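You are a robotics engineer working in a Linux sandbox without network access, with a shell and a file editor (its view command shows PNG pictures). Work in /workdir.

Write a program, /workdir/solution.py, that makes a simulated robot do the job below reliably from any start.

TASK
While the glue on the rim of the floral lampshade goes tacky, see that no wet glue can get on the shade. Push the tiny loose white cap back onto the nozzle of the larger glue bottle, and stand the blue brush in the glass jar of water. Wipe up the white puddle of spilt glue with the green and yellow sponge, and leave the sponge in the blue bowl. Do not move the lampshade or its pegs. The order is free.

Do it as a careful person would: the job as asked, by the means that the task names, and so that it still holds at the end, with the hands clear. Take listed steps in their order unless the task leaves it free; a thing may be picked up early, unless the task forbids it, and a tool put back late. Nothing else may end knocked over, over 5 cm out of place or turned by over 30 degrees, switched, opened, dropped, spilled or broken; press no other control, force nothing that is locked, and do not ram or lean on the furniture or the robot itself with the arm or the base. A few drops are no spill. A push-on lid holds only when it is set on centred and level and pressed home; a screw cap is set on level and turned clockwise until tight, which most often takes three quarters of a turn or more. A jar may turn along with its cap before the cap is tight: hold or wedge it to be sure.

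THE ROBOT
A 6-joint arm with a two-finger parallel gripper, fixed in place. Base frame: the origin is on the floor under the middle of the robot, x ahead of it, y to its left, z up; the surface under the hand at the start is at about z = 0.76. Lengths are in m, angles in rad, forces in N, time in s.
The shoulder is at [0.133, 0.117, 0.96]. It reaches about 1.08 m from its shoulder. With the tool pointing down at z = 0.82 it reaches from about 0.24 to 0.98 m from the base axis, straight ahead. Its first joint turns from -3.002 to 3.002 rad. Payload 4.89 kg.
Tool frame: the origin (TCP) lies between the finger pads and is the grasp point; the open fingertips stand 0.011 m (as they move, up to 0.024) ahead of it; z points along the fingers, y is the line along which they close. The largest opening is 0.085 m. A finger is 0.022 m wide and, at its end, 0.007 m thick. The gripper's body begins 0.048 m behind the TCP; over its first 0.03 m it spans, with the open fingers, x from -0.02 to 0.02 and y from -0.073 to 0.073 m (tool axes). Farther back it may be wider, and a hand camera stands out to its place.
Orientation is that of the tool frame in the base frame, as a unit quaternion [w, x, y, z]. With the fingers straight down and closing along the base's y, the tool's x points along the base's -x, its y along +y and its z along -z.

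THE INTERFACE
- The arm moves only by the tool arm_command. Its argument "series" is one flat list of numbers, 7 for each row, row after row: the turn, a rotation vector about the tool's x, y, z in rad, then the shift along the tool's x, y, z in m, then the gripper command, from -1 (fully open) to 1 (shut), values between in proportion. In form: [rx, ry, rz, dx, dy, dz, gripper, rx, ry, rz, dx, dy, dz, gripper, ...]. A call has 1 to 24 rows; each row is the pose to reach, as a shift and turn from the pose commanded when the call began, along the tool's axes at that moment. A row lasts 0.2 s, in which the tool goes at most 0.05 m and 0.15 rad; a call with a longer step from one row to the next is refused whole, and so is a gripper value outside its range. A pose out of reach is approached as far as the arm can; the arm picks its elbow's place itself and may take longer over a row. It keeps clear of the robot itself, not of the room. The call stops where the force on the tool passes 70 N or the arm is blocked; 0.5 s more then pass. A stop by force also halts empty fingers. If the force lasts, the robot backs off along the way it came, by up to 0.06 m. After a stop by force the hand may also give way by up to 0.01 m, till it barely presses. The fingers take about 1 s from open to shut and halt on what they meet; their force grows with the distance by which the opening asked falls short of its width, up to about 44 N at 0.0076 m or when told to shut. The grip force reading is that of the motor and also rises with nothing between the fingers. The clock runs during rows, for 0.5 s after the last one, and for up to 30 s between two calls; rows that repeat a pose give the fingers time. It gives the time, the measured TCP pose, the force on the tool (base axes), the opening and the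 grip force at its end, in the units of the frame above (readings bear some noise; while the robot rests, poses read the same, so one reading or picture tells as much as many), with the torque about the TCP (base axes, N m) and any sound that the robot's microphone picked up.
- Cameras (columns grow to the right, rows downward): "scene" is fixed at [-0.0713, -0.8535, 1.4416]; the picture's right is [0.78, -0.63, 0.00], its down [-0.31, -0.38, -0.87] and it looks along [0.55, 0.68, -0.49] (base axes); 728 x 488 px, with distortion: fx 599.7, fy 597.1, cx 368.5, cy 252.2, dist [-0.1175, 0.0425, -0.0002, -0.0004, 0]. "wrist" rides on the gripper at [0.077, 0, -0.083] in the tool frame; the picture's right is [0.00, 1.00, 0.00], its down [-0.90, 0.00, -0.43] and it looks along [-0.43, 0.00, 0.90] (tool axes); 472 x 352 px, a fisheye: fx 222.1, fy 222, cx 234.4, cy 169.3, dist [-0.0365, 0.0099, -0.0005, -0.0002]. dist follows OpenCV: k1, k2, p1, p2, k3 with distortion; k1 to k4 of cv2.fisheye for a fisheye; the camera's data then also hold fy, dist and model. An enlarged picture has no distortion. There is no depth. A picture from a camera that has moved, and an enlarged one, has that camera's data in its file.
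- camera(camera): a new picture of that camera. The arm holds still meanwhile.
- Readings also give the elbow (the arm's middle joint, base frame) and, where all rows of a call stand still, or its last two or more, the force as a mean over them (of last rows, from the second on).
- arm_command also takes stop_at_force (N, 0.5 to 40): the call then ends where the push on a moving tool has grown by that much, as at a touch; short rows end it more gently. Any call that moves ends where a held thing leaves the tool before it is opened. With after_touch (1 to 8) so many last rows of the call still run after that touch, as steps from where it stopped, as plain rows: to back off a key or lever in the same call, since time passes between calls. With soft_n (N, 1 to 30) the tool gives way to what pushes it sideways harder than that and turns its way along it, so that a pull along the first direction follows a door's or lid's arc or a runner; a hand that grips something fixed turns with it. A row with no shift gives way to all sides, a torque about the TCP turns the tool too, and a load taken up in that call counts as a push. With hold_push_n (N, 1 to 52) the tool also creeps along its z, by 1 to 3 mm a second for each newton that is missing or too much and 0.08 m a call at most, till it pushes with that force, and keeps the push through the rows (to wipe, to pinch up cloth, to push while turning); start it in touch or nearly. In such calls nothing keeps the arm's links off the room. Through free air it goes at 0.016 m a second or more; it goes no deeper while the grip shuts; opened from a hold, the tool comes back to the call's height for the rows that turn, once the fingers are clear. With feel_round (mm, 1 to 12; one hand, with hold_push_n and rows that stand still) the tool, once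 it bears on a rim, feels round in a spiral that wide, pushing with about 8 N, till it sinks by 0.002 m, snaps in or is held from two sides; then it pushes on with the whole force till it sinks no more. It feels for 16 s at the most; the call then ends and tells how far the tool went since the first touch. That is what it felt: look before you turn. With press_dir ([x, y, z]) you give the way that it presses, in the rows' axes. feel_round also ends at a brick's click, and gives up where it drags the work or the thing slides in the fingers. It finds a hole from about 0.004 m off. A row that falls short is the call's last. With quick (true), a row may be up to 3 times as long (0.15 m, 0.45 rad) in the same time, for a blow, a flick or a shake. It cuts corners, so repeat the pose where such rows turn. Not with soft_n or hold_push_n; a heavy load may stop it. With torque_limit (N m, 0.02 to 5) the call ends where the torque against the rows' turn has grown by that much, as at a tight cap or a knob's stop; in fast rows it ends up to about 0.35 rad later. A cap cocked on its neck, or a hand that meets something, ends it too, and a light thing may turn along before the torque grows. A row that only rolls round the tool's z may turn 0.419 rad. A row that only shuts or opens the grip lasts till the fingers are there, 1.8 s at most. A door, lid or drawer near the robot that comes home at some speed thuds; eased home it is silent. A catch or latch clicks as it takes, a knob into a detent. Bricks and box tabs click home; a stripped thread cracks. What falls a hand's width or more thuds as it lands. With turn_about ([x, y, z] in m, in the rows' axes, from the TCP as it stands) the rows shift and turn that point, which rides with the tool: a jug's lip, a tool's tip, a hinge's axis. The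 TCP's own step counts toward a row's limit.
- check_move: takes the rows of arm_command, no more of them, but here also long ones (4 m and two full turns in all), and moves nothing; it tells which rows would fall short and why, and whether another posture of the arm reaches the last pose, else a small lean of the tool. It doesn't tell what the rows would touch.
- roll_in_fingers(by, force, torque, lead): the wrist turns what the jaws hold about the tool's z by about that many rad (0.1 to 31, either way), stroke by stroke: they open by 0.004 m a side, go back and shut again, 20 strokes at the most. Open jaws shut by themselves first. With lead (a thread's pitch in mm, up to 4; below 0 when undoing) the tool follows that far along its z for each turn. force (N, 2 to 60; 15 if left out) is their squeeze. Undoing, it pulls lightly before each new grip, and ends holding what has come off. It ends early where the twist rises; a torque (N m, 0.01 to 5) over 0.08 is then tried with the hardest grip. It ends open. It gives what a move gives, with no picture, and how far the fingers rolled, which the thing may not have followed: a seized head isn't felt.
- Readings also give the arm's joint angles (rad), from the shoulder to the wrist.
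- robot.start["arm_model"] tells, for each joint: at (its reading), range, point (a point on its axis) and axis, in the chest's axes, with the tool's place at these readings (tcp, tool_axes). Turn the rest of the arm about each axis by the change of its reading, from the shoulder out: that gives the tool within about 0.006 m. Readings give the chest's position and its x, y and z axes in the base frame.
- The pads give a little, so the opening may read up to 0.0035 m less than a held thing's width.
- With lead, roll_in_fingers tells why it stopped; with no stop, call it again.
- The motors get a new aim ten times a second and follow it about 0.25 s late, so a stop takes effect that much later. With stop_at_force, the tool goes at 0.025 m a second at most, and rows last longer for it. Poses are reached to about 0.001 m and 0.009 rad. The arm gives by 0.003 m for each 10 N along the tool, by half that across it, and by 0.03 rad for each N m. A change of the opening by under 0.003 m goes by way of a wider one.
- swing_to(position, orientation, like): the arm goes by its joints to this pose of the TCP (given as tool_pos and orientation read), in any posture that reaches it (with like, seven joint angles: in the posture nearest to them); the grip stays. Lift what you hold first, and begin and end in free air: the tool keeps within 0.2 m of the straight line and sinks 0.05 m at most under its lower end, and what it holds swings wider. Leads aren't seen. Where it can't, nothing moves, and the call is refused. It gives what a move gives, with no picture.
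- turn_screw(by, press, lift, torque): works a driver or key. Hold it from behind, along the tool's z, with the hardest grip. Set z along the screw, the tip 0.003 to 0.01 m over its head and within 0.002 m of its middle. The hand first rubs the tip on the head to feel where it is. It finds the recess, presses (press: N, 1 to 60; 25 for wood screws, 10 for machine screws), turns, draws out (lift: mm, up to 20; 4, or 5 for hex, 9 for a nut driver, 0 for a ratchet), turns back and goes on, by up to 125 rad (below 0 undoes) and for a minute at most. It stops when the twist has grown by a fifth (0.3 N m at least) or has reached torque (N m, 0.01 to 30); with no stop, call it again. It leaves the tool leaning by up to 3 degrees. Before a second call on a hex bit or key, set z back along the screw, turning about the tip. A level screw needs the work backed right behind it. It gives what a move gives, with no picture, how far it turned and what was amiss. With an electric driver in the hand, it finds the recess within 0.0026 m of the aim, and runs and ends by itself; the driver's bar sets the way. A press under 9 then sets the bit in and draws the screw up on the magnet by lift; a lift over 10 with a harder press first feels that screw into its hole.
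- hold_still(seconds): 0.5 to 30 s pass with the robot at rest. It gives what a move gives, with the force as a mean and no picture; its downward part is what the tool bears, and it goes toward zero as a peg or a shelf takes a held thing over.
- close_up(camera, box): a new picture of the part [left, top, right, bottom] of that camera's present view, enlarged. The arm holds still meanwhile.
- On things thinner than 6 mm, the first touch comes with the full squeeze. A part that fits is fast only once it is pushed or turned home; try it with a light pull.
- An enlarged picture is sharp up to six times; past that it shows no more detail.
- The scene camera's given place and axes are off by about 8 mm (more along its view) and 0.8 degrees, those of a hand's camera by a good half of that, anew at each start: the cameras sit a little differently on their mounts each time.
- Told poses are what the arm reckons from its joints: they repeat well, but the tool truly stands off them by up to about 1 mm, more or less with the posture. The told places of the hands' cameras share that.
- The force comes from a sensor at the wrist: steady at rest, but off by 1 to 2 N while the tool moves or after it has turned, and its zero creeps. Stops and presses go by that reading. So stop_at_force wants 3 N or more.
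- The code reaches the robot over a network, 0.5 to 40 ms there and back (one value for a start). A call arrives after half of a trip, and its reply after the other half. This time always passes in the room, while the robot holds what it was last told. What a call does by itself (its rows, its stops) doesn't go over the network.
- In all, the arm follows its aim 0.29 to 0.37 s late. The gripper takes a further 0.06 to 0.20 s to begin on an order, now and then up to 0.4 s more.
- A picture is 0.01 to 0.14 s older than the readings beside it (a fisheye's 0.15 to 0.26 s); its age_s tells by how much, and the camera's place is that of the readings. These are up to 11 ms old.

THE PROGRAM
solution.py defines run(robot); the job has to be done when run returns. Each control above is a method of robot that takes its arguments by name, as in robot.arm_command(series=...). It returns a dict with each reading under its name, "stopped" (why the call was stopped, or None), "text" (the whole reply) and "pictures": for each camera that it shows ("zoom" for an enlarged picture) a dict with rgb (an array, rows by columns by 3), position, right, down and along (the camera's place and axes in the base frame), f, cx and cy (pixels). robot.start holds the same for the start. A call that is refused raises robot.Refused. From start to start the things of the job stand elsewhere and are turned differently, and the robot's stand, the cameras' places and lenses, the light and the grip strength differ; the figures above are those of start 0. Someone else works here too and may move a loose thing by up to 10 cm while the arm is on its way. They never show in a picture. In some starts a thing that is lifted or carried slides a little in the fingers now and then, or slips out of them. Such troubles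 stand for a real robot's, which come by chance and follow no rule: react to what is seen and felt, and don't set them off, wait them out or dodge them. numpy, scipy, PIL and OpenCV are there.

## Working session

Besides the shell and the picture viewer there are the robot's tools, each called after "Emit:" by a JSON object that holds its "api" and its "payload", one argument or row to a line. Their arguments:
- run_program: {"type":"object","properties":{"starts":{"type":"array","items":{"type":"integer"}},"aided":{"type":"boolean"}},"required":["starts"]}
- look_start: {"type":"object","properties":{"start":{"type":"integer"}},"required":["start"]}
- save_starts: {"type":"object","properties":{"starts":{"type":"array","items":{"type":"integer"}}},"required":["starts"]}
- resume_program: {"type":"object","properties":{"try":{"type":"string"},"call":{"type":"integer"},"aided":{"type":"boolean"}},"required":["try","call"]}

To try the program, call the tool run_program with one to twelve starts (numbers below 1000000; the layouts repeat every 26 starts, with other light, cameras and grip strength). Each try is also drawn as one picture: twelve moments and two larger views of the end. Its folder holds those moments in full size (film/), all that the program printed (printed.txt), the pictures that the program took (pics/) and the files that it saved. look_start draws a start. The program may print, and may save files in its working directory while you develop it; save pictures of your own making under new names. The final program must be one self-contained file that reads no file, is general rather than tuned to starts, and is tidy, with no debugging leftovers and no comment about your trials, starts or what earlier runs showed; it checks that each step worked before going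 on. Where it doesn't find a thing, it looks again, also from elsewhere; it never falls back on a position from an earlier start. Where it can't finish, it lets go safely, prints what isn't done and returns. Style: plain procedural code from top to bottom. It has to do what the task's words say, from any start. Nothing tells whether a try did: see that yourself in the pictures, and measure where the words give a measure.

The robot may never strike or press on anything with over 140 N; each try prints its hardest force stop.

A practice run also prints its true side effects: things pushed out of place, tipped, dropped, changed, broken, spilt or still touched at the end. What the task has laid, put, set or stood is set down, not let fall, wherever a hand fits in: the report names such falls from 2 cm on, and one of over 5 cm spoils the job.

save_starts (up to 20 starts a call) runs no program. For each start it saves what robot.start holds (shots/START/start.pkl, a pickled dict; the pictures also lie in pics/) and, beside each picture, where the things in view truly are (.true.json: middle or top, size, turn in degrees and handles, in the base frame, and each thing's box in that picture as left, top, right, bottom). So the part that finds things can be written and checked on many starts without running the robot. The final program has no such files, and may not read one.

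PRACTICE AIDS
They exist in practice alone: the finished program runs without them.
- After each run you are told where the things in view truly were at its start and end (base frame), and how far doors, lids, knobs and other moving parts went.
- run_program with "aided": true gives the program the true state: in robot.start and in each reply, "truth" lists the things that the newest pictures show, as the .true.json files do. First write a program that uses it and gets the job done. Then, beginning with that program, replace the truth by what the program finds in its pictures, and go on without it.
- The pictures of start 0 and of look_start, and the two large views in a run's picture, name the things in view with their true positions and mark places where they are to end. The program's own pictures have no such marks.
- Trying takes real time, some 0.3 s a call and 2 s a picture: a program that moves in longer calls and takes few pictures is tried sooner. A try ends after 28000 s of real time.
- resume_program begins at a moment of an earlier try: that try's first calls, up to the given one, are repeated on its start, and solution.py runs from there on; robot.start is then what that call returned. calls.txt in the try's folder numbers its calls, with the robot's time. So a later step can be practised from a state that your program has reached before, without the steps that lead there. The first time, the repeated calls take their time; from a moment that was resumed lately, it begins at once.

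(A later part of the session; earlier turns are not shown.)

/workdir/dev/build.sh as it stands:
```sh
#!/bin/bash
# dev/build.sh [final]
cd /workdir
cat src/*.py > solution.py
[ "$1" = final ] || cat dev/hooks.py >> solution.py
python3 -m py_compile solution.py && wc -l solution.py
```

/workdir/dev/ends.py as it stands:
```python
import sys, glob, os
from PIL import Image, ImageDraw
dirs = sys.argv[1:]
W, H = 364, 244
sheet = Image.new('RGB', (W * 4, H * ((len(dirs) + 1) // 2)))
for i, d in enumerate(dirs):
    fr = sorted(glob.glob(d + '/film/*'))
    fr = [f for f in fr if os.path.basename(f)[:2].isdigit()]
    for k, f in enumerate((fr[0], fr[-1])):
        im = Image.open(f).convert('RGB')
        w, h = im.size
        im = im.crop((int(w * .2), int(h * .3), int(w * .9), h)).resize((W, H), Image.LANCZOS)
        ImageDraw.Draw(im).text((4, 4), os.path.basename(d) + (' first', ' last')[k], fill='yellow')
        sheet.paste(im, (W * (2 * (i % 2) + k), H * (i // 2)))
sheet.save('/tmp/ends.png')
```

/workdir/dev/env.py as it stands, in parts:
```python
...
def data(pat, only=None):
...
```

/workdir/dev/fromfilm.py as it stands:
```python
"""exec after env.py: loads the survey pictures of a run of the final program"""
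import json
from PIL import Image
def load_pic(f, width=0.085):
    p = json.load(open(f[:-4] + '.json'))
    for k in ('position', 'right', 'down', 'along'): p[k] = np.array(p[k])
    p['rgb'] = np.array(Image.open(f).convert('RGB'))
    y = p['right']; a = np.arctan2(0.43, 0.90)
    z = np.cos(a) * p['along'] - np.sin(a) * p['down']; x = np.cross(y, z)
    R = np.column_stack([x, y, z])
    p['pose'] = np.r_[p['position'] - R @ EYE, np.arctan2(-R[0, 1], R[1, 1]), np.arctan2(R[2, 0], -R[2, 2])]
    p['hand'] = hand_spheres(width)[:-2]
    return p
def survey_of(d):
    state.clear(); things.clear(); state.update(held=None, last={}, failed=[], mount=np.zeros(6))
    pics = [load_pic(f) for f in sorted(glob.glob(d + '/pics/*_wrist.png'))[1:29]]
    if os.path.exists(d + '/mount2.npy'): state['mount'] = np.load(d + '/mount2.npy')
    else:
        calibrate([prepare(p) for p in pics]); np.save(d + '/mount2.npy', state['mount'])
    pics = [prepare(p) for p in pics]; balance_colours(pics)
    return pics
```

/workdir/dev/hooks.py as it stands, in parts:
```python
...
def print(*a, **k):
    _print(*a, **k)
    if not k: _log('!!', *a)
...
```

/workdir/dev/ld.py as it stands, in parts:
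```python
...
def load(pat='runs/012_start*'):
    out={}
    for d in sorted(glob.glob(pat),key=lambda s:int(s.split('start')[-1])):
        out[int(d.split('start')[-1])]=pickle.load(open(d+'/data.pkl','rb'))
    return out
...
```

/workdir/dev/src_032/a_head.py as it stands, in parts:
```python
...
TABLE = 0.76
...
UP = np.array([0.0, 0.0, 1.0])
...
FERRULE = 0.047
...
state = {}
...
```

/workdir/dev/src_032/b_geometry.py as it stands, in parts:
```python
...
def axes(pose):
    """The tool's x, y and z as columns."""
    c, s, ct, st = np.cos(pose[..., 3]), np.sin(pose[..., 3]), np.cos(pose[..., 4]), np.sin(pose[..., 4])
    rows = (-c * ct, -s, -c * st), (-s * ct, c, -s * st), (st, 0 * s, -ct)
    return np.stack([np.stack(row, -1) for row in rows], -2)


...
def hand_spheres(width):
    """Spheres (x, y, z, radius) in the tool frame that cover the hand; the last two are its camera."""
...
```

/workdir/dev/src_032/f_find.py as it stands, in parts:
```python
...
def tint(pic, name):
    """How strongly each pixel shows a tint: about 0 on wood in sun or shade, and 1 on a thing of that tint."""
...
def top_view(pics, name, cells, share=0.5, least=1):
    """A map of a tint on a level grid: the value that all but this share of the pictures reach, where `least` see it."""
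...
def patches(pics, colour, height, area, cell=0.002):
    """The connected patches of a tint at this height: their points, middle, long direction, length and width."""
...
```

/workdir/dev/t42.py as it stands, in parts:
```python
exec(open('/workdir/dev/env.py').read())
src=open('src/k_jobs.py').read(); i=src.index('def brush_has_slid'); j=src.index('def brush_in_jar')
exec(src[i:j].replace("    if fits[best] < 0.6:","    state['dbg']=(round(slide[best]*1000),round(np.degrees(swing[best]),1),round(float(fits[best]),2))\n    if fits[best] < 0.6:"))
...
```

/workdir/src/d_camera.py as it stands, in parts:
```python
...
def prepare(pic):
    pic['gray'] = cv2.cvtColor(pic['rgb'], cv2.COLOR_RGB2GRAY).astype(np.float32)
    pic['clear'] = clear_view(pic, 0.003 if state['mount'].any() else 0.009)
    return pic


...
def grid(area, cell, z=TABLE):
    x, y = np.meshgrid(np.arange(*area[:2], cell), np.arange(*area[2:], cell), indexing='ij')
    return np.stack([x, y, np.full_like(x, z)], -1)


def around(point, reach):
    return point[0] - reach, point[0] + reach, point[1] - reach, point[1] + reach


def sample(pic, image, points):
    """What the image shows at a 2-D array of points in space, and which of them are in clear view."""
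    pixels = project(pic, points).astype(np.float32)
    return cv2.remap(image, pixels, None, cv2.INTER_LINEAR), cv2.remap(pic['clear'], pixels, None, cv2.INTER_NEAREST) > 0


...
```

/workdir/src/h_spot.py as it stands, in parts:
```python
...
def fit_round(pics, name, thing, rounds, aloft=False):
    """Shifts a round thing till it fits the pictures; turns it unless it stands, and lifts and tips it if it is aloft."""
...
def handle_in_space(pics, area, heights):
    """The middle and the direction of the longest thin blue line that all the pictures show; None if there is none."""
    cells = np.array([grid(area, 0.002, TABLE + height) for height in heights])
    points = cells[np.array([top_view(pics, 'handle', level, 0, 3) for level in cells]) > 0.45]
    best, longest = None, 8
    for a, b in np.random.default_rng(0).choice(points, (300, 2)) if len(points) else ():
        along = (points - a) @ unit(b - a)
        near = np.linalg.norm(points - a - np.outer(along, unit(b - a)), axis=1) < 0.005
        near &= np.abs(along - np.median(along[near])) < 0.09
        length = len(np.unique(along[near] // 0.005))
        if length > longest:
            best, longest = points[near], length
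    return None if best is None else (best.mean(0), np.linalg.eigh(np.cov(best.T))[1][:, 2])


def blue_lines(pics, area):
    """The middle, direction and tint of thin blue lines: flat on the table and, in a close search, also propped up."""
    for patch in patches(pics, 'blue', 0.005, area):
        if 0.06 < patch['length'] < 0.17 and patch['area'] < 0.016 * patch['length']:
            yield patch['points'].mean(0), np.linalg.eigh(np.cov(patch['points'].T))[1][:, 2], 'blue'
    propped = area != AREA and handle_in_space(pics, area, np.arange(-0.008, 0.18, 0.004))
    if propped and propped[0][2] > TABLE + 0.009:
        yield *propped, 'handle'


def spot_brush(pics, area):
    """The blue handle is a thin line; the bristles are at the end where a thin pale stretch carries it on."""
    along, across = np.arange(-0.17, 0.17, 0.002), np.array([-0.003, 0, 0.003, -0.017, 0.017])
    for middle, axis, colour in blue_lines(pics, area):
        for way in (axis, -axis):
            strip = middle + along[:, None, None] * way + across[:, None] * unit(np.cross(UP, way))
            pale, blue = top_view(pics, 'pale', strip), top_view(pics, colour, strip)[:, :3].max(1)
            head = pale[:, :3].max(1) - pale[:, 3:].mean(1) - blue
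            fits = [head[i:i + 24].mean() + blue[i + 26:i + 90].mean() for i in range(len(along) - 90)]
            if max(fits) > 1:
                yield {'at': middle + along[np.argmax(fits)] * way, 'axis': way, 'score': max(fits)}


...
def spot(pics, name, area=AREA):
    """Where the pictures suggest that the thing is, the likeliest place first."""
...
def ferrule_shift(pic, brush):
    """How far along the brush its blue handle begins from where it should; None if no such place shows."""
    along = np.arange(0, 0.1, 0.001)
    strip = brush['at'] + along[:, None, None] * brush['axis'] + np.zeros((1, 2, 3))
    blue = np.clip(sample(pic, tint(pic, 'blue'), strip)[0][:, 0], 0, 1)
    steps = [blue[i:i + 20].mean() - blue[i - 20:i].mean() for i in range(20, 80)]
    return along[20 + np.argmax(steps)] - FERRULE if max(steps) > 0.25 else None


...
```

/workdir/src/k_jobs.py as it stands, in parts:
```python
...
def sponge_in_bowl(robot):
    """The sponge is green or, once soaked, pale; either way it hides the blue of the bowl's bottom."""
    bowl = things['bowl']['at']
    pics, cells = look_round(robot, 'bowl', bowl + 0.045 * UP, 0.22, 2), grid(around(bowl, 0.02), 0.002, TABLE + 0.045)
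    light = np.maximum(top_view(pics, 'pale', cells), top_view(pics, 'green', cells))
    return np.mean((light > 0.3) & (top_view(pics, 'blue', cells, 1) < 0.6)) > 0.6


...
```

```bash
cd /workdir && cat > dev/t53.py <<'EOF'
exec(open('/workdir/dev/env.py').read()); exec(open('/workdir/dev/fromfilm.py').read())
part=int(sys.argv[1])
seen_starts={}
for d in sorted(glob.glob('/workdir/runs/*_start*')):
    n=int(os.path.basename(d)[:3]); s=int(d.split('start')[-1])
    if n>=24 and len(glob.glob(d+'/pics/*_wrist.png'))>=45 and n not in range(35,45) and 'All done' in open(d+'/printed.txt').read(): seen_starts[s]=d
out={}
for i,(s,d) in enumerate(sorted(seen_starts.items())):
    if i%2!=part: continue
    if os.path.exists(d+'/data.pkl') and not os.path.exists(d+'/mount2.npy'):
        np.save(d+'/mount2.npy',pickle.load(open(d+'/data.pkl','rb'))['mount'])
    pics=survey_of(d)
    found={k:spot(pics,k)[:1] for k in ('jar','bowl','brush')}
    out[s]=dict(d=d,mount=state['mount'],gain=state['gain'],**{k:v[0] if v else None for k,v in found.items()})
    bowl=found['bowl'][0]['at']; cells=grid(around(bowl,0.02),0.002,TABLE+0.03)
    out[s]['bowlblue']=float(np.median(top_view([dict(p,b4=tint(p,'blue')/4) for p in pics],'b4',cells)))*4
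pickle.dump(out,open(f'/workdir/dev/known{part}.pkl','wb'))
EOF
(python3 dev/t53.py 0 & python3 dev/t53.py 1; wait)
cat > dev/t54.py <<'EOF'
exec(open('/workdir/dev/env.py').read()); exec(open('/workdir/dev/fromfilm.py').read())
K={**pickle.load(open('/workdir/dev/known0.pkl','rb')),**pickle.load(open('/workdir/dev/known1.pkl','rb'))}
print(len(K),'empty bowl blue, lowest:',sorted((round(k['bowlblue'],2),s) for s,k in K.items())[:6])
res=[]
for s,k in K.items():
    state.update(mount=k['mount'],gain=k['gain'])
    pics=[prepare(load_pic(f,0.03)) for f in sorted(glob.glob(k['d']+'/pics/*_wrist.png'))[-3:]]
    row=[]
    for c in ('blue','handle'):
        v=[];w=[]
        for h in np.arange(0.105,0.16,0.01):
            cells=grid(around(k['jar']['at'],0.07),0.001,TABLE+h)
            a,b=top_view(pics,c,cells,0),top_view(pics,c,cells,0.5)
            v.append((a+b).max()); w.append(a.max())
        row+=[sorted(v)[-3],sorted(w)[-3]]
    res.append((np.round(row,2).tolist(),s))
print('third best level: blue sum, blue min, handle sum, handle min')
for r in sorted(res)[:8]: print(r)
print('by handle min'); 
for r in sorted(res,key=lambda r:r[0][3])[:8]: print(r)
EOF
python3 dev/t54.py
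```

```text
47 empty bowl blue, lowest: [(0.4, 306), (0.74, 260), (0.82, 16), (0.85, 209), (0.95, 410), (1.04, 23)]
third best level: blue sum, blue min, handle sum, handle min
([0.0, 0.0, 0.0, 0.0], 13)
([0.0, 0.0, 0.0, 0.0], 16)
([0.0, 0.0, 1.2300000190734863, 0.6200000047683716], 12)
([1.2000000476837158, 0.4099999964237213, 1.7599999904632568, 0.7900000214576721], 232)
([1.4500000476837158, 0.44999998807907104, 1.7599999904632568, 0.7599999904632568], 298)
([1.4500000476837158, 0.6399999856948853, 1.649999976158142, 0.7300000190734863], 303)
([1.5199999809265137, 0.7099999785423279, 2.0, 1.0], 263)
([1.7999999523162842, 0.8199999928474426, 2.0, 1.0], 409)
by handle min
([0.0, 0.0, 0.0, 0.0], 16)
([0.0, 0.0, 0.0, 0.0], 13)
([0.0, 0.0, 1.2300000190734863, 0.6200000047683716], 12)
([1.4500000476837158, 0.6399999856948853, 1.649999976158142, 0.7300000190734863], 303)
([1.4500000476837158, 0.44999998807907104, 1.7599999904632568, 0.7599999904632568], 298)
([1.2000000476837158, 0.4099999964237213, 1.7599999904632568, 0.7900000214576721], 232)
([2.0, 1.0, 1.7200000286102295, 0.7900000214576721], 402)
([1.850000023841858, 0.8500000238418579, 1.8899999856948853, 0.8899999856948853], 14)
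```

```bash
cd /workdir && cat > dev/t55.py <<'EOF'
exec(open('/workdir/dev/env.py').read()); exec(open('/workdir/dev/fromfilm.py').read())
K={**pickle.load(open('/workdir/dev/known0.pkl','rb')),**pickle.load(open('/workdir/dev/known1.pkl','rb'))}
for s in (12,13,16): print(s,K[s]['d'],np.round(K[s]['jar']['at'],3))
R=[]
for s,k in K.items():
    state.update(mount=k['mount'],gain=k['gain'])
    fs=sorted(glob.glob(k['d']+'/pics/*_wrist.png')); bowl=k['bowl']['at']
    allp=[load_pic(f,0.068) for f in fs[1:]]
    full=[prepare(p) for p in allp[28:] if np.linalg.norm(p['pose'][:3]+axes(p['pose'])@(0.04,0,0.137)-bowl-0.045*UP)<0.012][-2:]
    empty=[prepare(p) for p in sorted(allp[:28],key=lambda p:np.linalg.norm(p['position'][:2]-bowl[:2]))[:2]]
    if len(full)<2: print(s,'no pictures'); continue
    cells=grid(around(bowl,0.02),0.002,TABLE+0.045); row=[s]
    for pics in (empty,full):
        c=np.concatenate([sample(p,p['rgb']*state['gain'],cells)[0].reshape(-1,3) for p in pics])
        r,g,b=c.T
        row+=[np.median(g-r),np.median(b-r),np.median((b-r)/(b+r)),np.median(r)]
    R.append(row)
R=np.array(R); np.set_printoptions(suppress=True,linewidth=150,precision=2)
for j,n in enumerate(['empty g-r','empty b-r','empty ratio','empty r','full g-r','full b-r','full ratio','full r'],1):
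    v=np.sort(R[:,j]); print(n,v[:4],np.median(v).round(2),v[-4:])
EOF
python3 dev/t55.py
```

```text
12 /workdir/runs/027_start12 [ 0.535 -0.344  0.76 ]
13 /workdir/runs/031_start13 [ 0.56 -0.27  0.76]
16 /workdir/runs/031_start16 [ 0.559 -0.269  0.76 ]
12 no pictures
14 no pictures
24 no pictures
11 no pictures
15 no pictures
23 no pictures
empty g-r [0.58 1.34 2.29 2.33] 15.17 [23.04 23.45 23.69 25.78]
empty b-r [0.   2.2  2.38 3.1 ] 22.23 [35.91 36.55 39.35 40.72]
empty ratio [0.03 0.03 0.03 0.03] nan [nan nan nan nan]
empty r [50.42 51.15 56.51 61.06] 124.93 [170.57 171.87 191.36 216.34]
full g-r [-10.6  -10.5  -10.22  -9.79] -4.48 [-0.52  0.98  1.06  3.65]
full b-r [-28.31 -24.02 -21.92 -21.41] -11.21 [-4.45 -4.   -3.29 -1.52]
full ratio [-0.07 -0.06 -0.06 -0.06] -0.03 [-0.01 -0.01 -0.01 -0.  ]
full r [176.58 181.24 182.51 187.21] 205.65 [216.47 222.84 224.14 229.46]/workdir/dev/t55.py:16: RuntimeWarning: invalid value encountered in divide
  row+=[np.median(g-r),np.median(b-r),np.median((b-r)/(b+r)),np.median(r)]
```

```bash
cd /workdir && cat > dev/t56.py <<'EOF'
exec(open('/workdir/dev/env.py').read()); exec(open('/workdir/dev/fromfilm.py').read())
K={**pickle.load(open('/workdir/dev/known0.pkl','rb')),**pickle.load(open('/workdir/dev/known1.pkl','rb'))}
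np.set_printoptions(suppress=True,linewidth=150,precision=2)
R=[];F=[]
for s,k in K.items():
    state.update(mount=k['mount'],gain=k['gain'])
    fs=sorted(glob.glob(k['d']+'/pics/*_wrist.png')); bowl=k['bowl']['at']
    allp=[load_pic(f,0.068) for f in fs[1:]]
    cells=grid(around(bowl,0.02),0.002,TABLE+0.045)
    full=[prepare(p) for p in allp[28:] if np.linalg.norm(p['pose'][:3]+axes(p['pose'])@(0.04,0,0.137)-bowl-0.045*UP)<0.012][-2:]
    empty=[p for p in (prepare(dict(p,hand=hand_spheres(0.085)[:-2])) for p in sorted(allp[:28],key=lambda p:np.linalg.norm(p['position'][:2]-bowl[:2]))[:8]) if sample(p,p['gray'],cells)[1].all()][:2]
    if len(full)==2 and len(empty)==2:
        row=[s]
        for pics in (empty,full):
            for p in pics:
                c=cv2.GaussianBlur(p['rgb'],(0,0),0.6)*state['gain']; p['cool']=(c[...,2]-c[...,0]+50)/100
            light=np.maximum(top_view(pics,'pale',cells),top_view(pics,'green',cells))
            cool=100*top_view(pics,'cool',cells,1)-50
            row+=[np.mean((light>0.3)&(top_view(pics,'blue',cells,1)<0.6)),np.percentile(cool,60),np.mean((light>0.3)&(cool<6))]
        R.append(row)
    b=k['brush']
    for f in sorted(glob.glob(k['d']+'/pics/*_zoom.png')):
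        w=f.replace('_zoom','_wrist'); n=int(os.path.basename(f)[:3]); w=k['d']+'/pics/%03d_wrist.png'%(n-1)
        if b is None or not os.path.exists(w): continue
        wp=load_pic(w,0.036); z=load_pic(f); z.update(pose=wp['pose'],hand=wp['hand']); prepare(z)
        if np.linalg.norm((wp['pose'][:3]-b['at']-0.12*b['axis'])[:2])>0.05 or wp['pose'][2]>0.88 or abs(wp['pose'][4])<0.1: continue
        found=fit_round([z],'brush',b,5)
        if found['fit']<0.55: continue
        along=np.arange(0,0.1,0.001); strip=found['at']+along[:,None,None]*found['axis']+np.zeros((1,2,3)); row=[s]
        for c in ('blue','aqua'):
            v=np.clip(sample(z,tint(z,c),strip)[0][:,0],0,1); st=[v[i:i+20].mean()-v[i-20:i].mean() for i in range(20,80)]
            row+=[max(st),1000*(along[20+np.argmax(st)]-FERRULE)]
        F.append(row)
R=np.array(R);F=np.array(F)
for j,n in enumerate(['empty old','empty cool','empty new','full old','full cool','full new'],1):
    v=np.sort(R[:,j]); print(n,v[:4],np.median(v).round(2),v[-4:])
print(len(F))
for j,n in ((1,'blue step'),(3,'aqua step')): print(n,np.sort(F[:,j])[:6])
d=F[:,4]-F[:,2]; print('aqua-blue mm',np.sort(d)[:4],np.median(d),np.sort(d)[-4:])
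EOF
python3 dev/t56.py; python3 - <<'EOF'
import glob
from PIL import Image
s=Image.new('RGB',(472*3,352))
for i,f in enumerate(sorted(glob.glob('/workdir/runs/027_start12/pics/*_wrist.png'))[-3:]): s.paste(Image.open(f).resize((472,352)),(472*i,0))
s.save('/tmp/a.png')
EOF
```

```text
empty old [0. 0. 0. 0.] 0.0 [0.32 0.34 0.45 0.55]
empty cool [15.12 15.58 20.93 22.03] 31.21 [40.01 40.47 41.67 42.3 ]
empty new [0. 0. 0. 0.] 0.0 [0.01 0.02 0.17 0.5 ]
full old [1. 1. 1. 1.] 1.0 [1. 1. 1. 1.]
full cool [-27.81 -23.04 -20.87 -20.85] -10.81 [-3.35 -2.78 -0.79  1.6 ]
full new [1. 1. 1. 1.] 1.0 [1. 1. 1. 1.]
45
blue step [0.39 0.53 0.65 0.71 0.86 0.9 ]
aqua step [0.64 0.67 0.78 0.79 0.84 0.87]
aqua-blue mm [-1. -1. -1. -1.] 0.0 [0. 0. 1. 1.]
```

View /tmp/a.png

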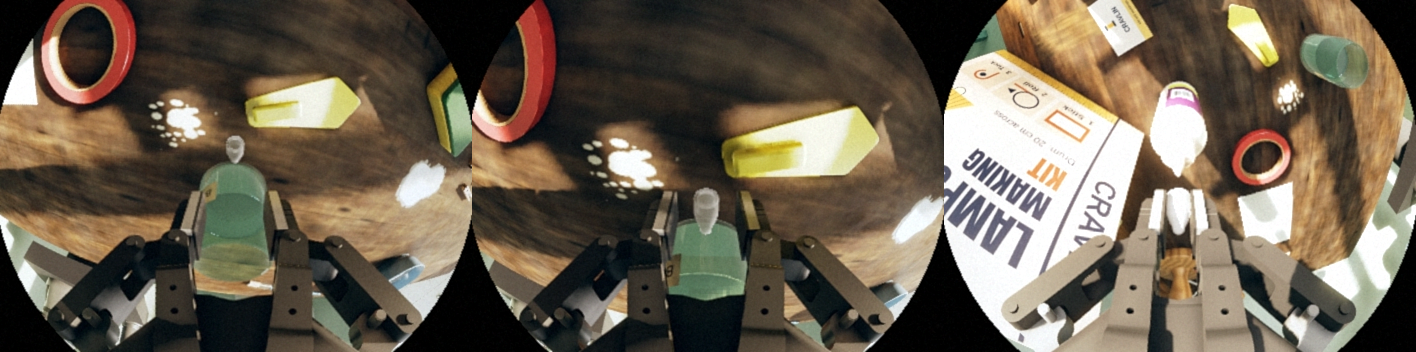

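```bash
cd /workdir && python3 - <<'EOF'
def sub(p,a,b):
    s=open(p).read(); assert s.count(a)==1,(p,a,s.count(a)); open(p,'w').write(s.replace(a,b))
h='src/h_spot.py'
sub(h,'"""The middle, direction and tint of thin blue lines:','"""The middles and directions of thin blue lines:')
sub(h,"patches(pics, 'blue', 0.005, area)","patches(pics, 'handle', 0.005, area)")
sub(h,"[1][:, 2], 'blue'\n","[1][:, 2]\n")
sub(h,"yield *propped, 'handle'","yield propped")
sub(h,"for middle, axis, colour in blue_lines","for middle, axis in blue_lines")
sub(h,"top_view(pics, colour, strip)[:, :3]","top_view(pics, 'handle', strip)[:, :3]")
sub(h,"sample(pic, tint(pic, 'blue'), strip)","sample(pic, tint(pic, 'aqua'), strip)")
sub('src/k_jobs.py',"cells, 1) < 0.6)) > 0.6","cells, 1) < 0.6)) > 0.7")
EOF
cat > dev/t57.py <<'EOF'
exec(open('/workdir/dev/env.py').read()); exec(open('/workdir/dev/fromfilm.py').read())
part=int(sys.argv[1])
seen_starts={}
for d in sorted(glob.glob('/workdir/runs/*_start*')):
    n=int(os.path.basename(d)[:3]); s=int(d.split('start')[-1])
    if n>=18 and len(glob.glob(d+'/pics/*_wrist.png'))>=29 and n not in range(35,45): seen_starts[s]=d
out={}
for i,(s,d) in enumerate(sorted(seen_starts.items())):
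    if i%2!=part: continue
    pics=survey_of(d); r={}
    for name in ('bottle','jar','bowl','cap','brush','sponge','puddle'):
        f=spot(pics,name); r[name]=[{k:v for k,v in t.items() if k!='glue'} for t in f]
    for p in pics: p['g4']=tint(p,'green')/8; p['w4']=(tint(p,'white')+2)/8
    if r['sponge']:
        at=r['sponge'][0]['at']; pt=min(patches(pics,'green',0.032,around(at,0.1)),key=lambda q:np.linalg.norm(q['at']-at))
        r['sp']=(abs(pt['length']-0.091)+abs(pt['width']-0.062),pt['area']/(pt['length']*pt['width']),8*np.percentile(top_view(pics,'g4',grid(around(at,0.018),0.002,TABLE+0.032)),10))
    if r['puddle']:
        at=r['puddle'][0]['at']; patch=min(patches(pics,'white',0,around(at,0.12)),key=lambda q:np.linalg.norm(q['at']-at))
        hull = cv2.contourArea(cv2.convexHull(patch['points'][:, :2].astype(np.float32))); rounded = 1 - hull / (patch['length'] * patch['width'])
        cells = grid(around(patch['at'], patch['length'] / 2 + 0.03), 0.002); far = cKDTree(patch['points']).query(cells)[0]
        flat = top_view(pics, 'white', cells, 0.2)[far < 0.002].mean()
        bare = np.maximum(top_view(pics, 'pale', cells, 0.7), top_view(pics, 'gaudy', cells, 0.7)) < 0.5
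        r['pu']=(patch['area']*1000,patch['length']/patch['width'],flat,bare[(far > 0.008) & (far < 0.022)].mean(),rounded,8*np.median(top_view(pics,'w4',grid(around(at,0.015),0.002)))-2)
    out[s]=r
pickle.dump(out,open(f'/workdir/dev/margins{part}.pkl','wb'))
EOF
(python3 dev/t57.py 0 & python3 dev/t57.py 1; wait)
cat > dev/t58.py <<'EOF'
import pickle,numpy as np
np.set_printoptions(suppress=True,linewidth=150,precision=3)
M={**pickle.load(open('/workdir/dev/margins0.pkl','rb')),**pickle.load(open('/workdir/dev/margins1.pkl','rb'))}
print(len(M))
for name in ('bottle','jar','bowl','cap','brush','sponge','puddle'):
    print(name,'missing',[s for s,r in M.items() if not r[name]])
    if name in ('sponge',): continue
    v=[]
    for s,r in M.items():
        f=r[name]
        if f:
            o=[t['score'] for t in f[1:] if np.linalg.norm(t['at']-f[0]['at'])>0.025]
            v.append((round(float(o[0]/f[0]['score']) if o else 0,2),round(float(f[0]['score']),4),s))
    print('  closest rivals',sorted(v)[::-1][:4],' weakest',sorted(x[1:] for x in v)[:3])
for key,names in (('sp',['misfit<.035','filled>.75','green>.5']),('pu',['2<area<14','aspect<2','flat>.7','bare>.65','rounded>.15','white>.5'])):
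    A=np.array([r[key] for r in M.values() if key in r])
    for j,n in enumerate(names): v=np.sort(A[:,j]); print(n,v[:4],np.median(v).round(3),v[-4:])
EOF
python3 dev/t58.py
```

```text
Still running in the background as job /tmp/bash_jobs.1000/cab857d80ab6 (pid 11152).
```

```bash
cat /tmp/bash_jobs.1000/cab857d80ab6/stdout /tmp/bash_jobs.1000/cab857d80ab6/stderr
```

```text
60
bottle missing []
  closest rivals [(0.32, 0.1871, 409), (0.27, 0.2149, 8), (0.25, 0.1211, 263), (0.22, 0.21, 21)]  weakest [(0.1211, 263), (0.1259, 3), (0.1421, 402)]
jar missing []
  closest rivals [(0.35, 0.3051, 6), (0.3, 0.2882, 306), (0.26, 0.3435, 214), (0.24, 0.4099, 260)]  weakest [(0.2882, 306), (0.3051, 6), (0.3435, 214)]
bowl missing []
  closest rivals [(0.16, 0.6119, 19), (0.12, 0.7391, 214), (0.12, 0.6808, 6), (0.12, 0.6594, 24)]  weakest [(0.535, 409), (0.5893, 411), (0.6098, 306)]
cap missing []
  closest rivals [(0.82, 0.2749, 127), (0.73, 0.3232, 309), (0.67, 0.3087, 23), (0.64, 0.3027, 2)]  weakest [(0.2619, 306), (0.2749, 127), (0.2759, 411)]
brush missing []
  closest rivals [(0.83, 1.3564, 262), (0.81, 1.3794, 2), (0.8, 1.465, 212), (0.65, 1.6163, 21)]  weakest [(1.3564, 262), (1.3794, 2), (1.465, 212)]
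sponge missing []
puddle missing []
  closest rivals [(0.6, 0.0015, 403), (0.56, 0.0015, 299), (0.52, 0.0014, 13), (0.48, 0.0014, 3)]  weakest [(0.0014, 3), (0.0014, 9), (0.0014, 13)]
misfit<.035 [0.007 0.009 0.009 0.011] 0.015 [0.015 0.015 0.017 0.017]
filled>.75 [0.901 0.905 0.906 0.909] 0.93 [0.954 0.954 0.959 0.963]
green>.5 [1.429 1.693 1.776 1.778] 2.338 [2.572 2.573 2.59  2.68 ]
2<area<14 [6.044 6.052 6.056 6.072] 6.32 [6.548 6.568 6.58  6.616]
aspect<2 [1.262 1.262 1.262 1.262] 1.309 [1.345 1.349 1.35  1.358]
flat>.7 [0.881 0.888 0.901 0.901] 0.918 [0.94  0.943 0.945 0.947]
bare>.65 [0.877 0.882 0.887 0.888] 0.906 [1. 1. 1. 1.]
rounded>.15 [0.243 0.245 0.246 0.246] 0.256 [0.259 0.261 0.262 0.264]
white>.5 [1.048 1.206 1.24  1.242] 1.583 [1.82  1.892 1.934 1.947]
```

```bash
cd /workdir && cat > dev/t59.py <<'EOF'
exec(open('/workdir/dev/env.py').read()); exec(open('/workdir/dev/fromfilm.py').read())
for d,last in (('045_start404',(0.349,-0.361)),('034_start304',(0.377,-0.399)),('029_start209',None),('029_start212',None),('030_start260',None)):
    d='/workdir/runs/'+d
    if not os.path.exists(d): d=(glob.glob('/workdir/runs/*'+d.split('_')[-1]) or [None])[-1]
    if os.path.exists(d+'/data.pkl') and not os.path.exists(d+'/mount2.npy'): np.save(d+'/mount2.npy',pickle.load(open(d+'/data.pkl','rb'))['mount'])
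    survey_of(d)
    allp=[load_pic(f,0.036) for f in sorted(glob.glob(d+'/pics/*_wrist.png'))[29:]]
    aim=[p['pose'][:3]+axes(p['pose'])@(0.04,0,0.277) for p in allp]
    for i in range(len(allp)-2):
        if all(abs(aim[j][2]-TABLE-0.05)<0.008 and np.linalg.norm(aim[j]-aim[i])<0.015 for j in range(i,i+3)):
            f=spot([prepare(p) for p in allp[i:i+3]],'brush',around(aim[i],0.22))
            print(os.path.basename(d),[(np.round(t['at']+0.0925*t['axis'],3).tolist(),round(float(t['score']),2)) for t in f])
EOF
python3 dev/t59.py; dev/build.sh final; diff dev/final_045.py solution.py
```

```text
045_start404 [([0.348, -0.434, 0.765], 1.93)]
034_start304 [([0.389, -0.369, 0.765], 1.91), ([0.37, -0.416, 0.765], 1.02)]
029_start209 [([0.458, -0.244, 0.765], 1.47), ([0.437, -0.281, 0.765], 1.1)]
029_start209 [([0.462, -0.255, 0.765], 1.33), ([0.445, -0.295, 0.765], 1.07)]
029_start212 [([0.485, -0.189, 0.765], 1.55), ([0.501, -0.268, 0.765], 1.1)]
030_start260 [([0.362, -0.246, 0.765], 1.55), ([0.402, -0.251, 0.765], 1.08)]
1355 solution.py
606,607c606,607
<     """The middle, direction and tint of thin blue lines: flat on the table and, in a close search, also propped up."""
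<     for patch in patches(pics, 'blue', 0.005, area):
---
>     """The middles and directions of thin blue lines: flat on the table and, in a close search, also propped up."""
>     for patch in patches(pics, 'handle', 0.005, area):
609c609
<             yield patch['points'].mean(0), np.linalg.eigh(np.cov(patch['points'].T))[1][:, 2], 'blue'
---
>             yield patch['points'].mean(0), np.linalg.eigh(np.cov(patch['points'].T))[1][:, 2]
612c612
<         yield *propped, 'handle'
---
>         yield propped
618c618
<     for middle, axis, colour in blue_lines(pics, area):
---
>     for middle, axis in blue_lines(pics, area):
621c621
<             pale, blue = top_view(pics, 'pale', strip), top_view(pics, colour, strip)[:, :3].max(1)
---
>             pale, blue = top_view(pics, 'pale', strip), top_view(pics, 'handle', strip)[:, :3].max(1)
668c668
<     blue = np.clip(sample(pic, tint(pic, 'blue'), strip)[0][:, 0], 0, 1)
---
>     blue = np.clip(sample(pic, tint(pic, 'aqua'), strip)[0][:, 0], 0, 1)
1077c1077
<     return np.mean((light > 0.3) & (top_view(pics, 'blue', cells, 1) < 0.6)) > 0.6
---
>     return np.mean((light > 0.3) & (top_view(pics, 'blue', cells, 1) < 0.6)) > 0.7
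```

Emit:
{"api": "run_program", "payload": {
  "starts": [412,413,414,415,416,417]
}}

```text
start 412: the program ran to its end; ended at 322 s after 230 calls; force stops 0; side effects: none; picture: runs/047_start412/film.png
truly, at the start (base frame, m): glue nozzle middle [0.722, -0.51, 0.919], turned -159.0 degrees; glue brush middle [0.428, -0.144, 0.764], turned -159.0 degrees; brush jar middle [0.56, -0.27, 0.805], turned -90.0 degrees; sponge middle [0.57, -0.48, 0.776]; water bowl middle [0.43, -0.63, 0.783], turned 51.0 degrees
truly, at the end (base frame, m): glue nozzle middle [0.722, -0.51, 0.919], turned -159.0 degrees; glue brush middle [0.58, -0.266, 0.846], turned -167.0 degrees; brush jar middle [0.56, -0.27, 0.805], turned -90.0 degrees; sponge middle [0.431, -0.63, 0.79]; water bowl middle [0.43, -0.63, 0.783], turned 51.0 degrees; nozzle cap middle [0.722, -0.51, 0.934], turned -91.0 degrees; tucking tool middle [0.636, -0.382, 0.765], turned -65.0 degrees; large glue bottle middle [0.722, -0.51, 0.834], turned -159.0 degrees; double-sided tape roll middle [0.65, -0.18, 0.766], turned -90.0 degrees; clothes peg middle [0.757, -0.639, 0.91], turned 17.0 degrees; kit box lid middle [0.922, -0.389, 0.914], turned to 0.0 degrees (shut 0.0, open 170.0)
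truly, parts that move: kit box lid turns from 0 (shut) to 170 (open) degrees: 0 at the start, 0 to 0 on the way, 0 at the end; peg lever turns from 0 (shut) to 15 (open) degrees: 7.3 at the start, 7.3 to 7.3 on the way, 7.3 at the end; peg lever turns from 0 (shut) to 15 (open) degrees: 7.3 at the start, 7.3 to 7.3 on the way, 7.3 at the end; peg lever turns from 0 (shut) to 15 (open) degrees: 7.3 at the start, 7.3 to 7.3 on the way, 7.3 at the end; peg lever turns from 0 (shut) to 15 (open) degrees: -0 at the start, -0 to -0 on the way, -0 at the end; peg lever turns from 0 (shut) to 15 (open) degrees: 7.3 at the start, 7.3 to 7.3 on the way, 7.3 at the end; lamp switch turns from -11 (shut) to 11 (open) degrees: -11 at the start, -11 to -11 on the way, -11 at the end; peg lever turns from 0 (shut) to 15 (open) degrees: -0 at the start, -0 to -0 on the way, -0 at the end
Setback: a move ended early: the thing has left the fingers
All done.

start 413: the program ran to its end; ended at 374 s after 281 calls; force stops 0; side effects: none; picture: runs/047_start413/film.png
truly, at the start (base frame, m): glue nozzle middle [0.791, -0.431, 0.919], turned 74.0 degrees; glue brush middle [0.383, -0.207, 0.764], turned 66.0 degrees; brush jar middle [0.59, -0.314, 0.805], turned 32.0 degrees; sponge middle [0.62, -0.53, 0.776]; water bowl middle [0.425, -0.582, 0.783], turned 124.0 degrees; light bulb middle [0.915, 0.05, 1.087], turned -90.0 degrees; lining panel middle [0.685, -0.05, 0.76], turned -86.0 degrees; double-sided tape roll middle [0.7, -0.23, 0.766], turned -90.0 degrees; swing tag middle [0.66, 0.14, 0.76], turned -10.0 degrees
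truly, at the end (base frame, m): glue nozzle middle [0.791, -0.432, 0.919], turned 77.0 degrees; glue brush middle [0.589, -0.314, 0.858], turned -117.0 degrees; brush jar middle [0.59, -0.314, 0.805], turned 32.0 degrees; sponge middle [0.425, -0.583, 0.79]; water bowl middle [0.425, -0.582, 0.783], turned 124.0 degrees; nozzle cap middle [0.791, -0.432, 0.934], turned -75.0 degrees; large glue bottle middle [0.791, -0.432, 0.834], turned 77.0 degrees; tucking tool middle [0.686, -0.431, 0.765], turned -65.0 degrees; double-sided tape roll middle [0.7, -0.23, 0.766], turned -90.0 degrees
truly, parts that move: peg lever turns from 0 (shut) to 15 (open) degrees: 7.3 at the start, 7.3 to 7.3 on the way, 7.3 at the end; peg lever turns from 0 (shut) to 15 (open) degrees: 7.3 at the start, 7.3 to 7.3 on the way, 7.3 at the end; kit box lid turns from 0 (shut) to 170 (open) degrees: 0 at the start, 0 to 0 on the way, 0 at the end; peg lever turns from 0 (shut) to 15 (open) degrees: 7.3 at the start, 7.3 to 7.3 on the way, 7.3 at the end; peg lever turns from 0 (shut) to 15 (open) degrees: 7.3 at the start, 7.3 to 7.3 on the way, 7.3 at the end; lamp switch turns from -11 (shut) to 11 (open) degrees: -11 at the start, -11 to -11 on the way, -11 at the end; peg lever turns from 0 (shut) to 15 (open) degrees: -0 at the start, -0 to -0 on the way, -0 at the end; peg lever turns from 0 (shut) to 15 (open) degrees: -0 at the start, -0 to -0 on the way, -0 at the end
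Setback: the brush is not where it was
All done.

start 414: the program ran to its end; ended at 331 s after 244 calls; force stops 0; side effects: none; picture: runs/047_start414/film.png
truly, at the start (base frame, m): glue nozzle middle [0.616, -0.559, 0.919], turned -10.0 degrees; glue brush middle [0.306, -0.235, 0.764], turned -81.0 degrees; brush jar middle [0.503, -0.303, 0.805], turned -91.0 degrees; sponge middle [0.52, -0.53, 0.776]; water bowl middle [0.337, -0.791, 0.783], turned -134.0 degrees; double-sided tape roll middle [0.6, -0.23, 0.766], turned -90.0 degrees; light bulb middle [0.815, 0.05, 1.087], turned -90.0 degrees; shade ring middle [0.815, 0.05, 1.03], turned -90.0 degrees; tucking tool middle [0.586, -0.432, 0.765], turned -65.0 degrees; kit box lid middle [0.872, -0.439, 0.914], turned to 0.0 degrees (shut 0.0, open 170.0); lampshade kit box middle [0.887, -0.421, 0.914], turned -52.0 degrees; lining panel middle [0.585, -0.05, 0.76], turned -86.0 degrees; large glue bottle middle [0.616, -0.559, 0.834], turned -10.0 degrees; nozzle cap middle [0.65, -0.5, 0.774], turned -90.0 degrees
truly, at the end (base frame, m): glue nozzle middle [0.616, -0.56, 0.919], turned -10.0 degrees; glue brush middle [0.518, -0.29, 0.846], turned -135.0 degrees; brush jar middle [0.503, -0.303, 0.805], turned -91.0 degrees; sponge middle [0.338, -0.792, 0.79]; water bowl middle [0.337, -0.791, 0.783], turned -134.0 degrees; nozzle cap middle [0.616, -0.56, 0.934], turned -108.0 degrees; double-sided tape roll middle [0.6, -0.23, 0.766], turned -90.0 degrees; tucking tool middle [0.586, -0.432, 0.765], turned -65.0 degrees; large glue bottle middle [0.616, -0.56, 0.834], turned -10.0 degrees; kit box lid middle [0.872, -0.439, 0.914], turned to 0.0 degrees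 (shut 0.0, open 170.0); lampshade kit box middle [0.887, -0.421, 0.914], turned -52.0 degrees
truly, parts that move: kit box lid turns from 0 (shut) to 170 (open) degrees: 0 at the start, 0 to 0 on the way, 0 at the end; lamp switch turns from -11 (shut) to 11 (open) degrees: -11 at the start, -11 to -11 on the way, -11 at the end; peg lever turns from 0 (shut) to 15 (open) degrees: 7.3 at the start, 7.3 to 7.3 on the way, 7.3 at the end; peg lever turns from 0 (shut) to 15 (open) degrees: 7.3 at the start, 7.3 to 7.3 on the way, 7.3 at the end; peg lever turns from 0 (shut) to 15 (open) degrees: 7.3 at the start, 7.3 to 7.3 on the way, 7.3 at the end; peg lever turns from 0 (shut) to 15 (open) degrees: 7.3 at the start, 7.3 to 7.3 on the way, 7.3 at the end; peg lever turns from 0 (shut) to 15 (open) degrees: -0 at the start, -0 to -0 on the way, -0 at the end; peg lever turns from 0 (shut) to 15 (open) degrees: -0 at the start, -0 to -0 on the way, -0 at the end
All done.

start 415: the program ran to its end; ended at 329 s after 231 calls; force stops 0; side effects: none; picture: runs/047_start415/film.png
truly, at the start (base frame, m): glue nozzle middle [0.799, -0.528, 0.919], turned 4.0 degrees; glue brush middle [0.356, -0.291, 0.764], turned -106.0 degrees; brush jar middle [0.61, -0.32, 0.805], turned -90.0 degrees; sponge middle [0.622, -0.543, 0.776]; water bowl middle [0.376, -0.535, 0.783], turned -2.0 degrees
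truly, at the end (base frame, m): glue nozzle middle [0.799, -0.528, 0.919], turned 4.0 degrees; glue brush middle [0.603, -0.343, 0.854], turned 75.0 degrees; brush jar middle [0.61, -0.32, 0.805], turned -90.0 degrees; sponge middle [0.376, -0.536, 0.79]; water bowl middle [0.376, -0.535, 0.783], turned -3.0 degrees; nozzle cap middle [0.799, -0.528, 0.934], turned -90.0 degrees; tucking tool middle [0.686, -0.431, 0.765], turned -65.0 degrees; double-sided tape roll middle [0.7, -0.23, 0.766], turned -90.0 degrees
truly, parts that move: peg lever turns from 0 (shut) to 15 (open) degrees: 7.3 at the start, 7.3 to 7.3 on the way, 7.3 at the end; peg lever turns from 0 (shut) to 15 (open) degrees: 7.3 at the start, 7.3 to 7.3 on the way, 7.3 at the end; peg lever turns from 0 (shut) to 15 (open) degrees: 7.3 at the start, 7.3 to 7.3 on the way, 7.3 at the end; kit box lid turns from 0 (shut) to 170 (open) degrees: 0 at the start, 0 to 0 on the way, 0 at the end; peg lever turns from 0 (shut) to 15 (open) degrees: 7.3 at the start, -0 to 7.3 on the way, 7.3 at the end; lamp switch turns from -11 (shut) to 11 (open) degrees: -11 at the start, -11 to -11 on the way, -11 at the end; peg lever turns from 0 (shut) to 15 (open) degrees: -0 at the start, -0 to -0 on the way, -0 at the end; peg lever turns from 0 (shut) to 15 (open) degrees: -0 at the start, -0 to -0 on the way, -0 at the end
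All done.

start 416: the program ran to its end; ended at 313 s after 231 calls; force stops 0; side effects: none; picture: runs/047_start416/film.png
truly, at the start (base frame, m): glue nozzle middle [0.753, -0.213, 0.919], turned -1.0 degrees; glue brush middle [0.34, -0.164, 0.764], turned 158.0 degrees; brush jar middle [0.56, -0.27, 0.805], turned -90.0 degrees; sponge middle [0.57, -0.48, 0.776]; water bowl middle [0.372, -0.354, 0.783], turned -10.0 degrees; lining panel middle [0.635, 0.0, 0.76], turned -86.0 degrees; double-sided tape roll middle [0.65, -0.18, 0.766], turned -90.0 degrees; large glue bottle middle [0.753, -0.213, 0.834], turned -1.0 degrees; light bulb middle [0.865, 0.1, 1.087], turned -90.0 degrees; shade ring middle [0.865, 0.1, 1.03], turned -90.0 degrees; lamp switch middle [0.815, 0.1, 0.796], turned to -11.0 degrees (shut -11.0, open 11.0); swing tag middle [0.61, 0.19, 0.76], turned -10.0 degrees; wooden lamp base middle [0.865, 0.1, 0.909], turned -90.0 degrees; tucking tool middle [0.636, -0.382, 0.765], turned -65.0 degrees
truly, at the end (base frame, m): glue nozzle middle [0.753, -0.213, 0.919], turned -3.0 degrees; glue brush middle [0.58, -0.275, 0.846], turned 166.0 degrees; brush jar middle [0.56, -0.27, 0.805], turned -90.0 degrees; sponge middle [0.373, -0.355, 0.79]; water bowl middle [0.372, -0.354, 0.783], turned -10.0 degrees; nozzle cap middle [0.753, -0.213, 0.934], turned -102.0 degrees; tucking tool middle [0.636, -0.382, 0.765], turned -65.0 degrees; large glue bottle middle [0.753, -0.213, 0.834], turned -3.0 degrees; double-sided tape roll middle [0.65, -0.18, 0.766], turned -90.0 degrees; clothes peg middle [0.757, -0.639, 0.91], turned 17.0 degrees; kit box lid middle [0.922, -0.389, 0.914], turned to 0.0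 degrees (shut 0.0, open 170.0)
truly, parts that move: lamp switch turns from -11 (shut) to 11 (open) degrees: -11 at the start, -11 to -11 on the way, -11 at the end; kit box lid turns from 0 (shut) to 170 (open) degrees: 0 at the start, 0 to 0 on the way, 0 at the end; peg lever turns from 0 (shut) to 15 (open) degrees: 7.3 at the start, 7.3 to 7.3 on the way, 7.3 at the end; peg lever turns from 0 (shut) to 15 (open) degrees: 7.3 at the start, 7.3 to 7.3 on the way, 7.3 at the end; peg lever turns from 0 (shut) to 15 (open) degrees: 7.3 at the start, 7.3 to 7.3 on the way, 7.3 at the end; peg lever turns from 0 (shut) to 15 (open) degrees: -0 at the start, -0 to -0 on the way, -0 at the end; peg lever turns from 0 (shut) to 15 (open) degrees: 7.3 at the start, 7.3 to 7.3 on the way, 7.3 at the end; peg lever turns from 0 (shut) to 15 (open) degrees: -0 at the start, -0 to -0 on the way, -0 at the end
All done.

start 417: the program ran to its end; ended at 379 s after 282 calls; force stops 0; side effects: none; picture: runs/047_start417/film.png
truly, at the start (base frame, m): glue nozzle middle [0.851, -0.166, 0.919], turned -106.0 degrees; glue brush middle [0.323, -0.152, 0.764], turned 49.0 degrees; brush jar middle [0.729, -0.282, 0.805], turned -91.0 degrees; sponge middle [0.57, -0.48, 0.776]; water bowl middle [0.415, -0.51, 0.783], turned -75.0 degrees; light bulb middle [0.865, 0.1, 1.087], turned -90.0 degrees; shade ring middle [0.865, 0.1, 1.03], turned -90.0 degrees; double-sided tape roll middle [0.65, -0.18, 0.766], turned -90.0 degrees; lining panel middle [0.635, 0.0, 0.76], turned -86.0 degrees
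truly, at the end (base frame, m): glue nozzle middle [0.851, -0.166, 0.919], turned -106.0 degrees; glue brush middle [0.734, -0.259, 0.855], turned -105.0 degrees; brush jar middle [0.729, -0.282, 0.805], turned -91.0 degrees; sponge middle [0.415, -0.511, 0.79]; water bowl middle [0.415, -0.51, 0.783], turned -75.0 degrees; tucking tool middle [0.636, -0.381, 0.765], turned -65.0 degrees; nozzle cap middle [0.851, -0.166, 0.934], turned -116.0 degrees; double-sided tape roll middle [0.65, -0.18, 0.766], turned -90.0 degrees; clothes peg middle [0.757, -0.639, 0.91], turned 17.0 degrees; kit box lid middle [0.922, -0.389, 0.914], turned to 0.0 degrees (shut 0.0, open 170.0)
truly, parts that move: kit box lid turns from 0 (shut) to 170 (open) degrees: 0 at the start, 0 to 0 on the way, 0 at the end; peg lever turns from 0 (shut) to 15 (open) degrees: 7.3 at the start, 7.3 to 7.3 on the way, 7.3 at the end; peg lever turns from 0 (shut) to 15 (open) degrees: 7.3 at the start, 7.3 to 7.3 on the way, 7.3 at the end; peg lever turns from 0 (shut) to 15 (open) degrees: 7.3 at the start, 7.3 to 7.3 on the way, 7.3 at the end; peg lever turns from 0 (shut) to 15 (open) degrees: 7.3 at the start, 7.3 to 7.3 on the way, 7.3 at the end; peg lever turns from 0 (shut) to 15 (open) degrees: -0 at the start, -0 to -0 on the way, -0 at the end; peg lever turns from 0 (shut) to 15 (open) degrees: -0 at the start, -0 to -0 on the way, -0 at the end; lamp switch turns from -11 (shut) to 11 (open) degrees: -11 at the start, -11 to -11 on the way, -11 at the end
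Setback: the brush is not where it was
All done.
```

```bash
cd /workdir && cp solution.py dev/final_047.py && python3 dev/ends.py runs/047_start4?? && d=runs/047_start412; awk '$2>110' $d/calls.txt | grep -v check_move | awk '{printf "%s:%s ", int($2),substr($4,1,2)}'; python3 - <<'EOF'
import glob,os
from PIL import Image, ImageDraw
fs=sorted(glob.glob('/workdir/runs/047_start412/pics/*_wrist.png'))[29:]
s=Image.new('RGB',(236*6,176*((len(fs)+5)//6)))
for i,f in enumerate(fs):
    im=Image.open(f).convert('RGB').resize((236,176)); ImageDraw.Draw(im).text((3,3),os.path.basename(f)[:3],fill='yellow'); s.paste(im,(236*(i%6),176*(i//6)))
s.save('/tmp/a.png')
EOF
```

```text
111:ar 113:ar 114:ho 114:ca 114:cl 115:ar 116:ar 118:ar 119:ho 119:ca 121:ar 122:ar 126:ar 127:ar 129:ar 130:ho 132:ar 136:ho 142:ar 147:ar 153:ar 158:ar 164:ar 169:ar 175:ar 180:ar 182:ar 183:ar 185:ar 186:ho 186:ca 186:cl 188:ar 189:ho 189:ca 189:cl 191:ar 192:ar 195:ar 196:ho 197:ho 197:ca 199:ar 200:ar 202:ar 203:ho 203:ca 207:ar 208:ho 208:ca 211:ar 212:ho 212:ca 212:cl 216:ar 217:ho 217:ca 217:cl 219:ar 224:ar 225:ho 225:ca 225:cl 227:ar 228:ar 230:ar 231:ar 232:ho 232:ca 234:ar 235:ar 237:ar 238:ho 238:ca 238:cl 240:ar 241:ar 242:ho 242:ar 246:ar 248:ho 252:ar 253:ho 254:ar 255:ar 256:ar 257:ar 266:ar 267:ho 267:ca 267:cl 271:ar 272:ar 275:ar 276:ar 277:ho 277:ca 279:ar 280:ar 285:ar 286:ho 286:ca 286:cl 288:ar 289:ho 289:ca 293:ar 295:ar 296:ho 297:ho 299:ho 300:ar 302:ar 303:ar 304:ho 304:ca 308:ar 309:ho 309:ca 313:ar 314:ho 314:ca 320:ar 321:ar 
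```

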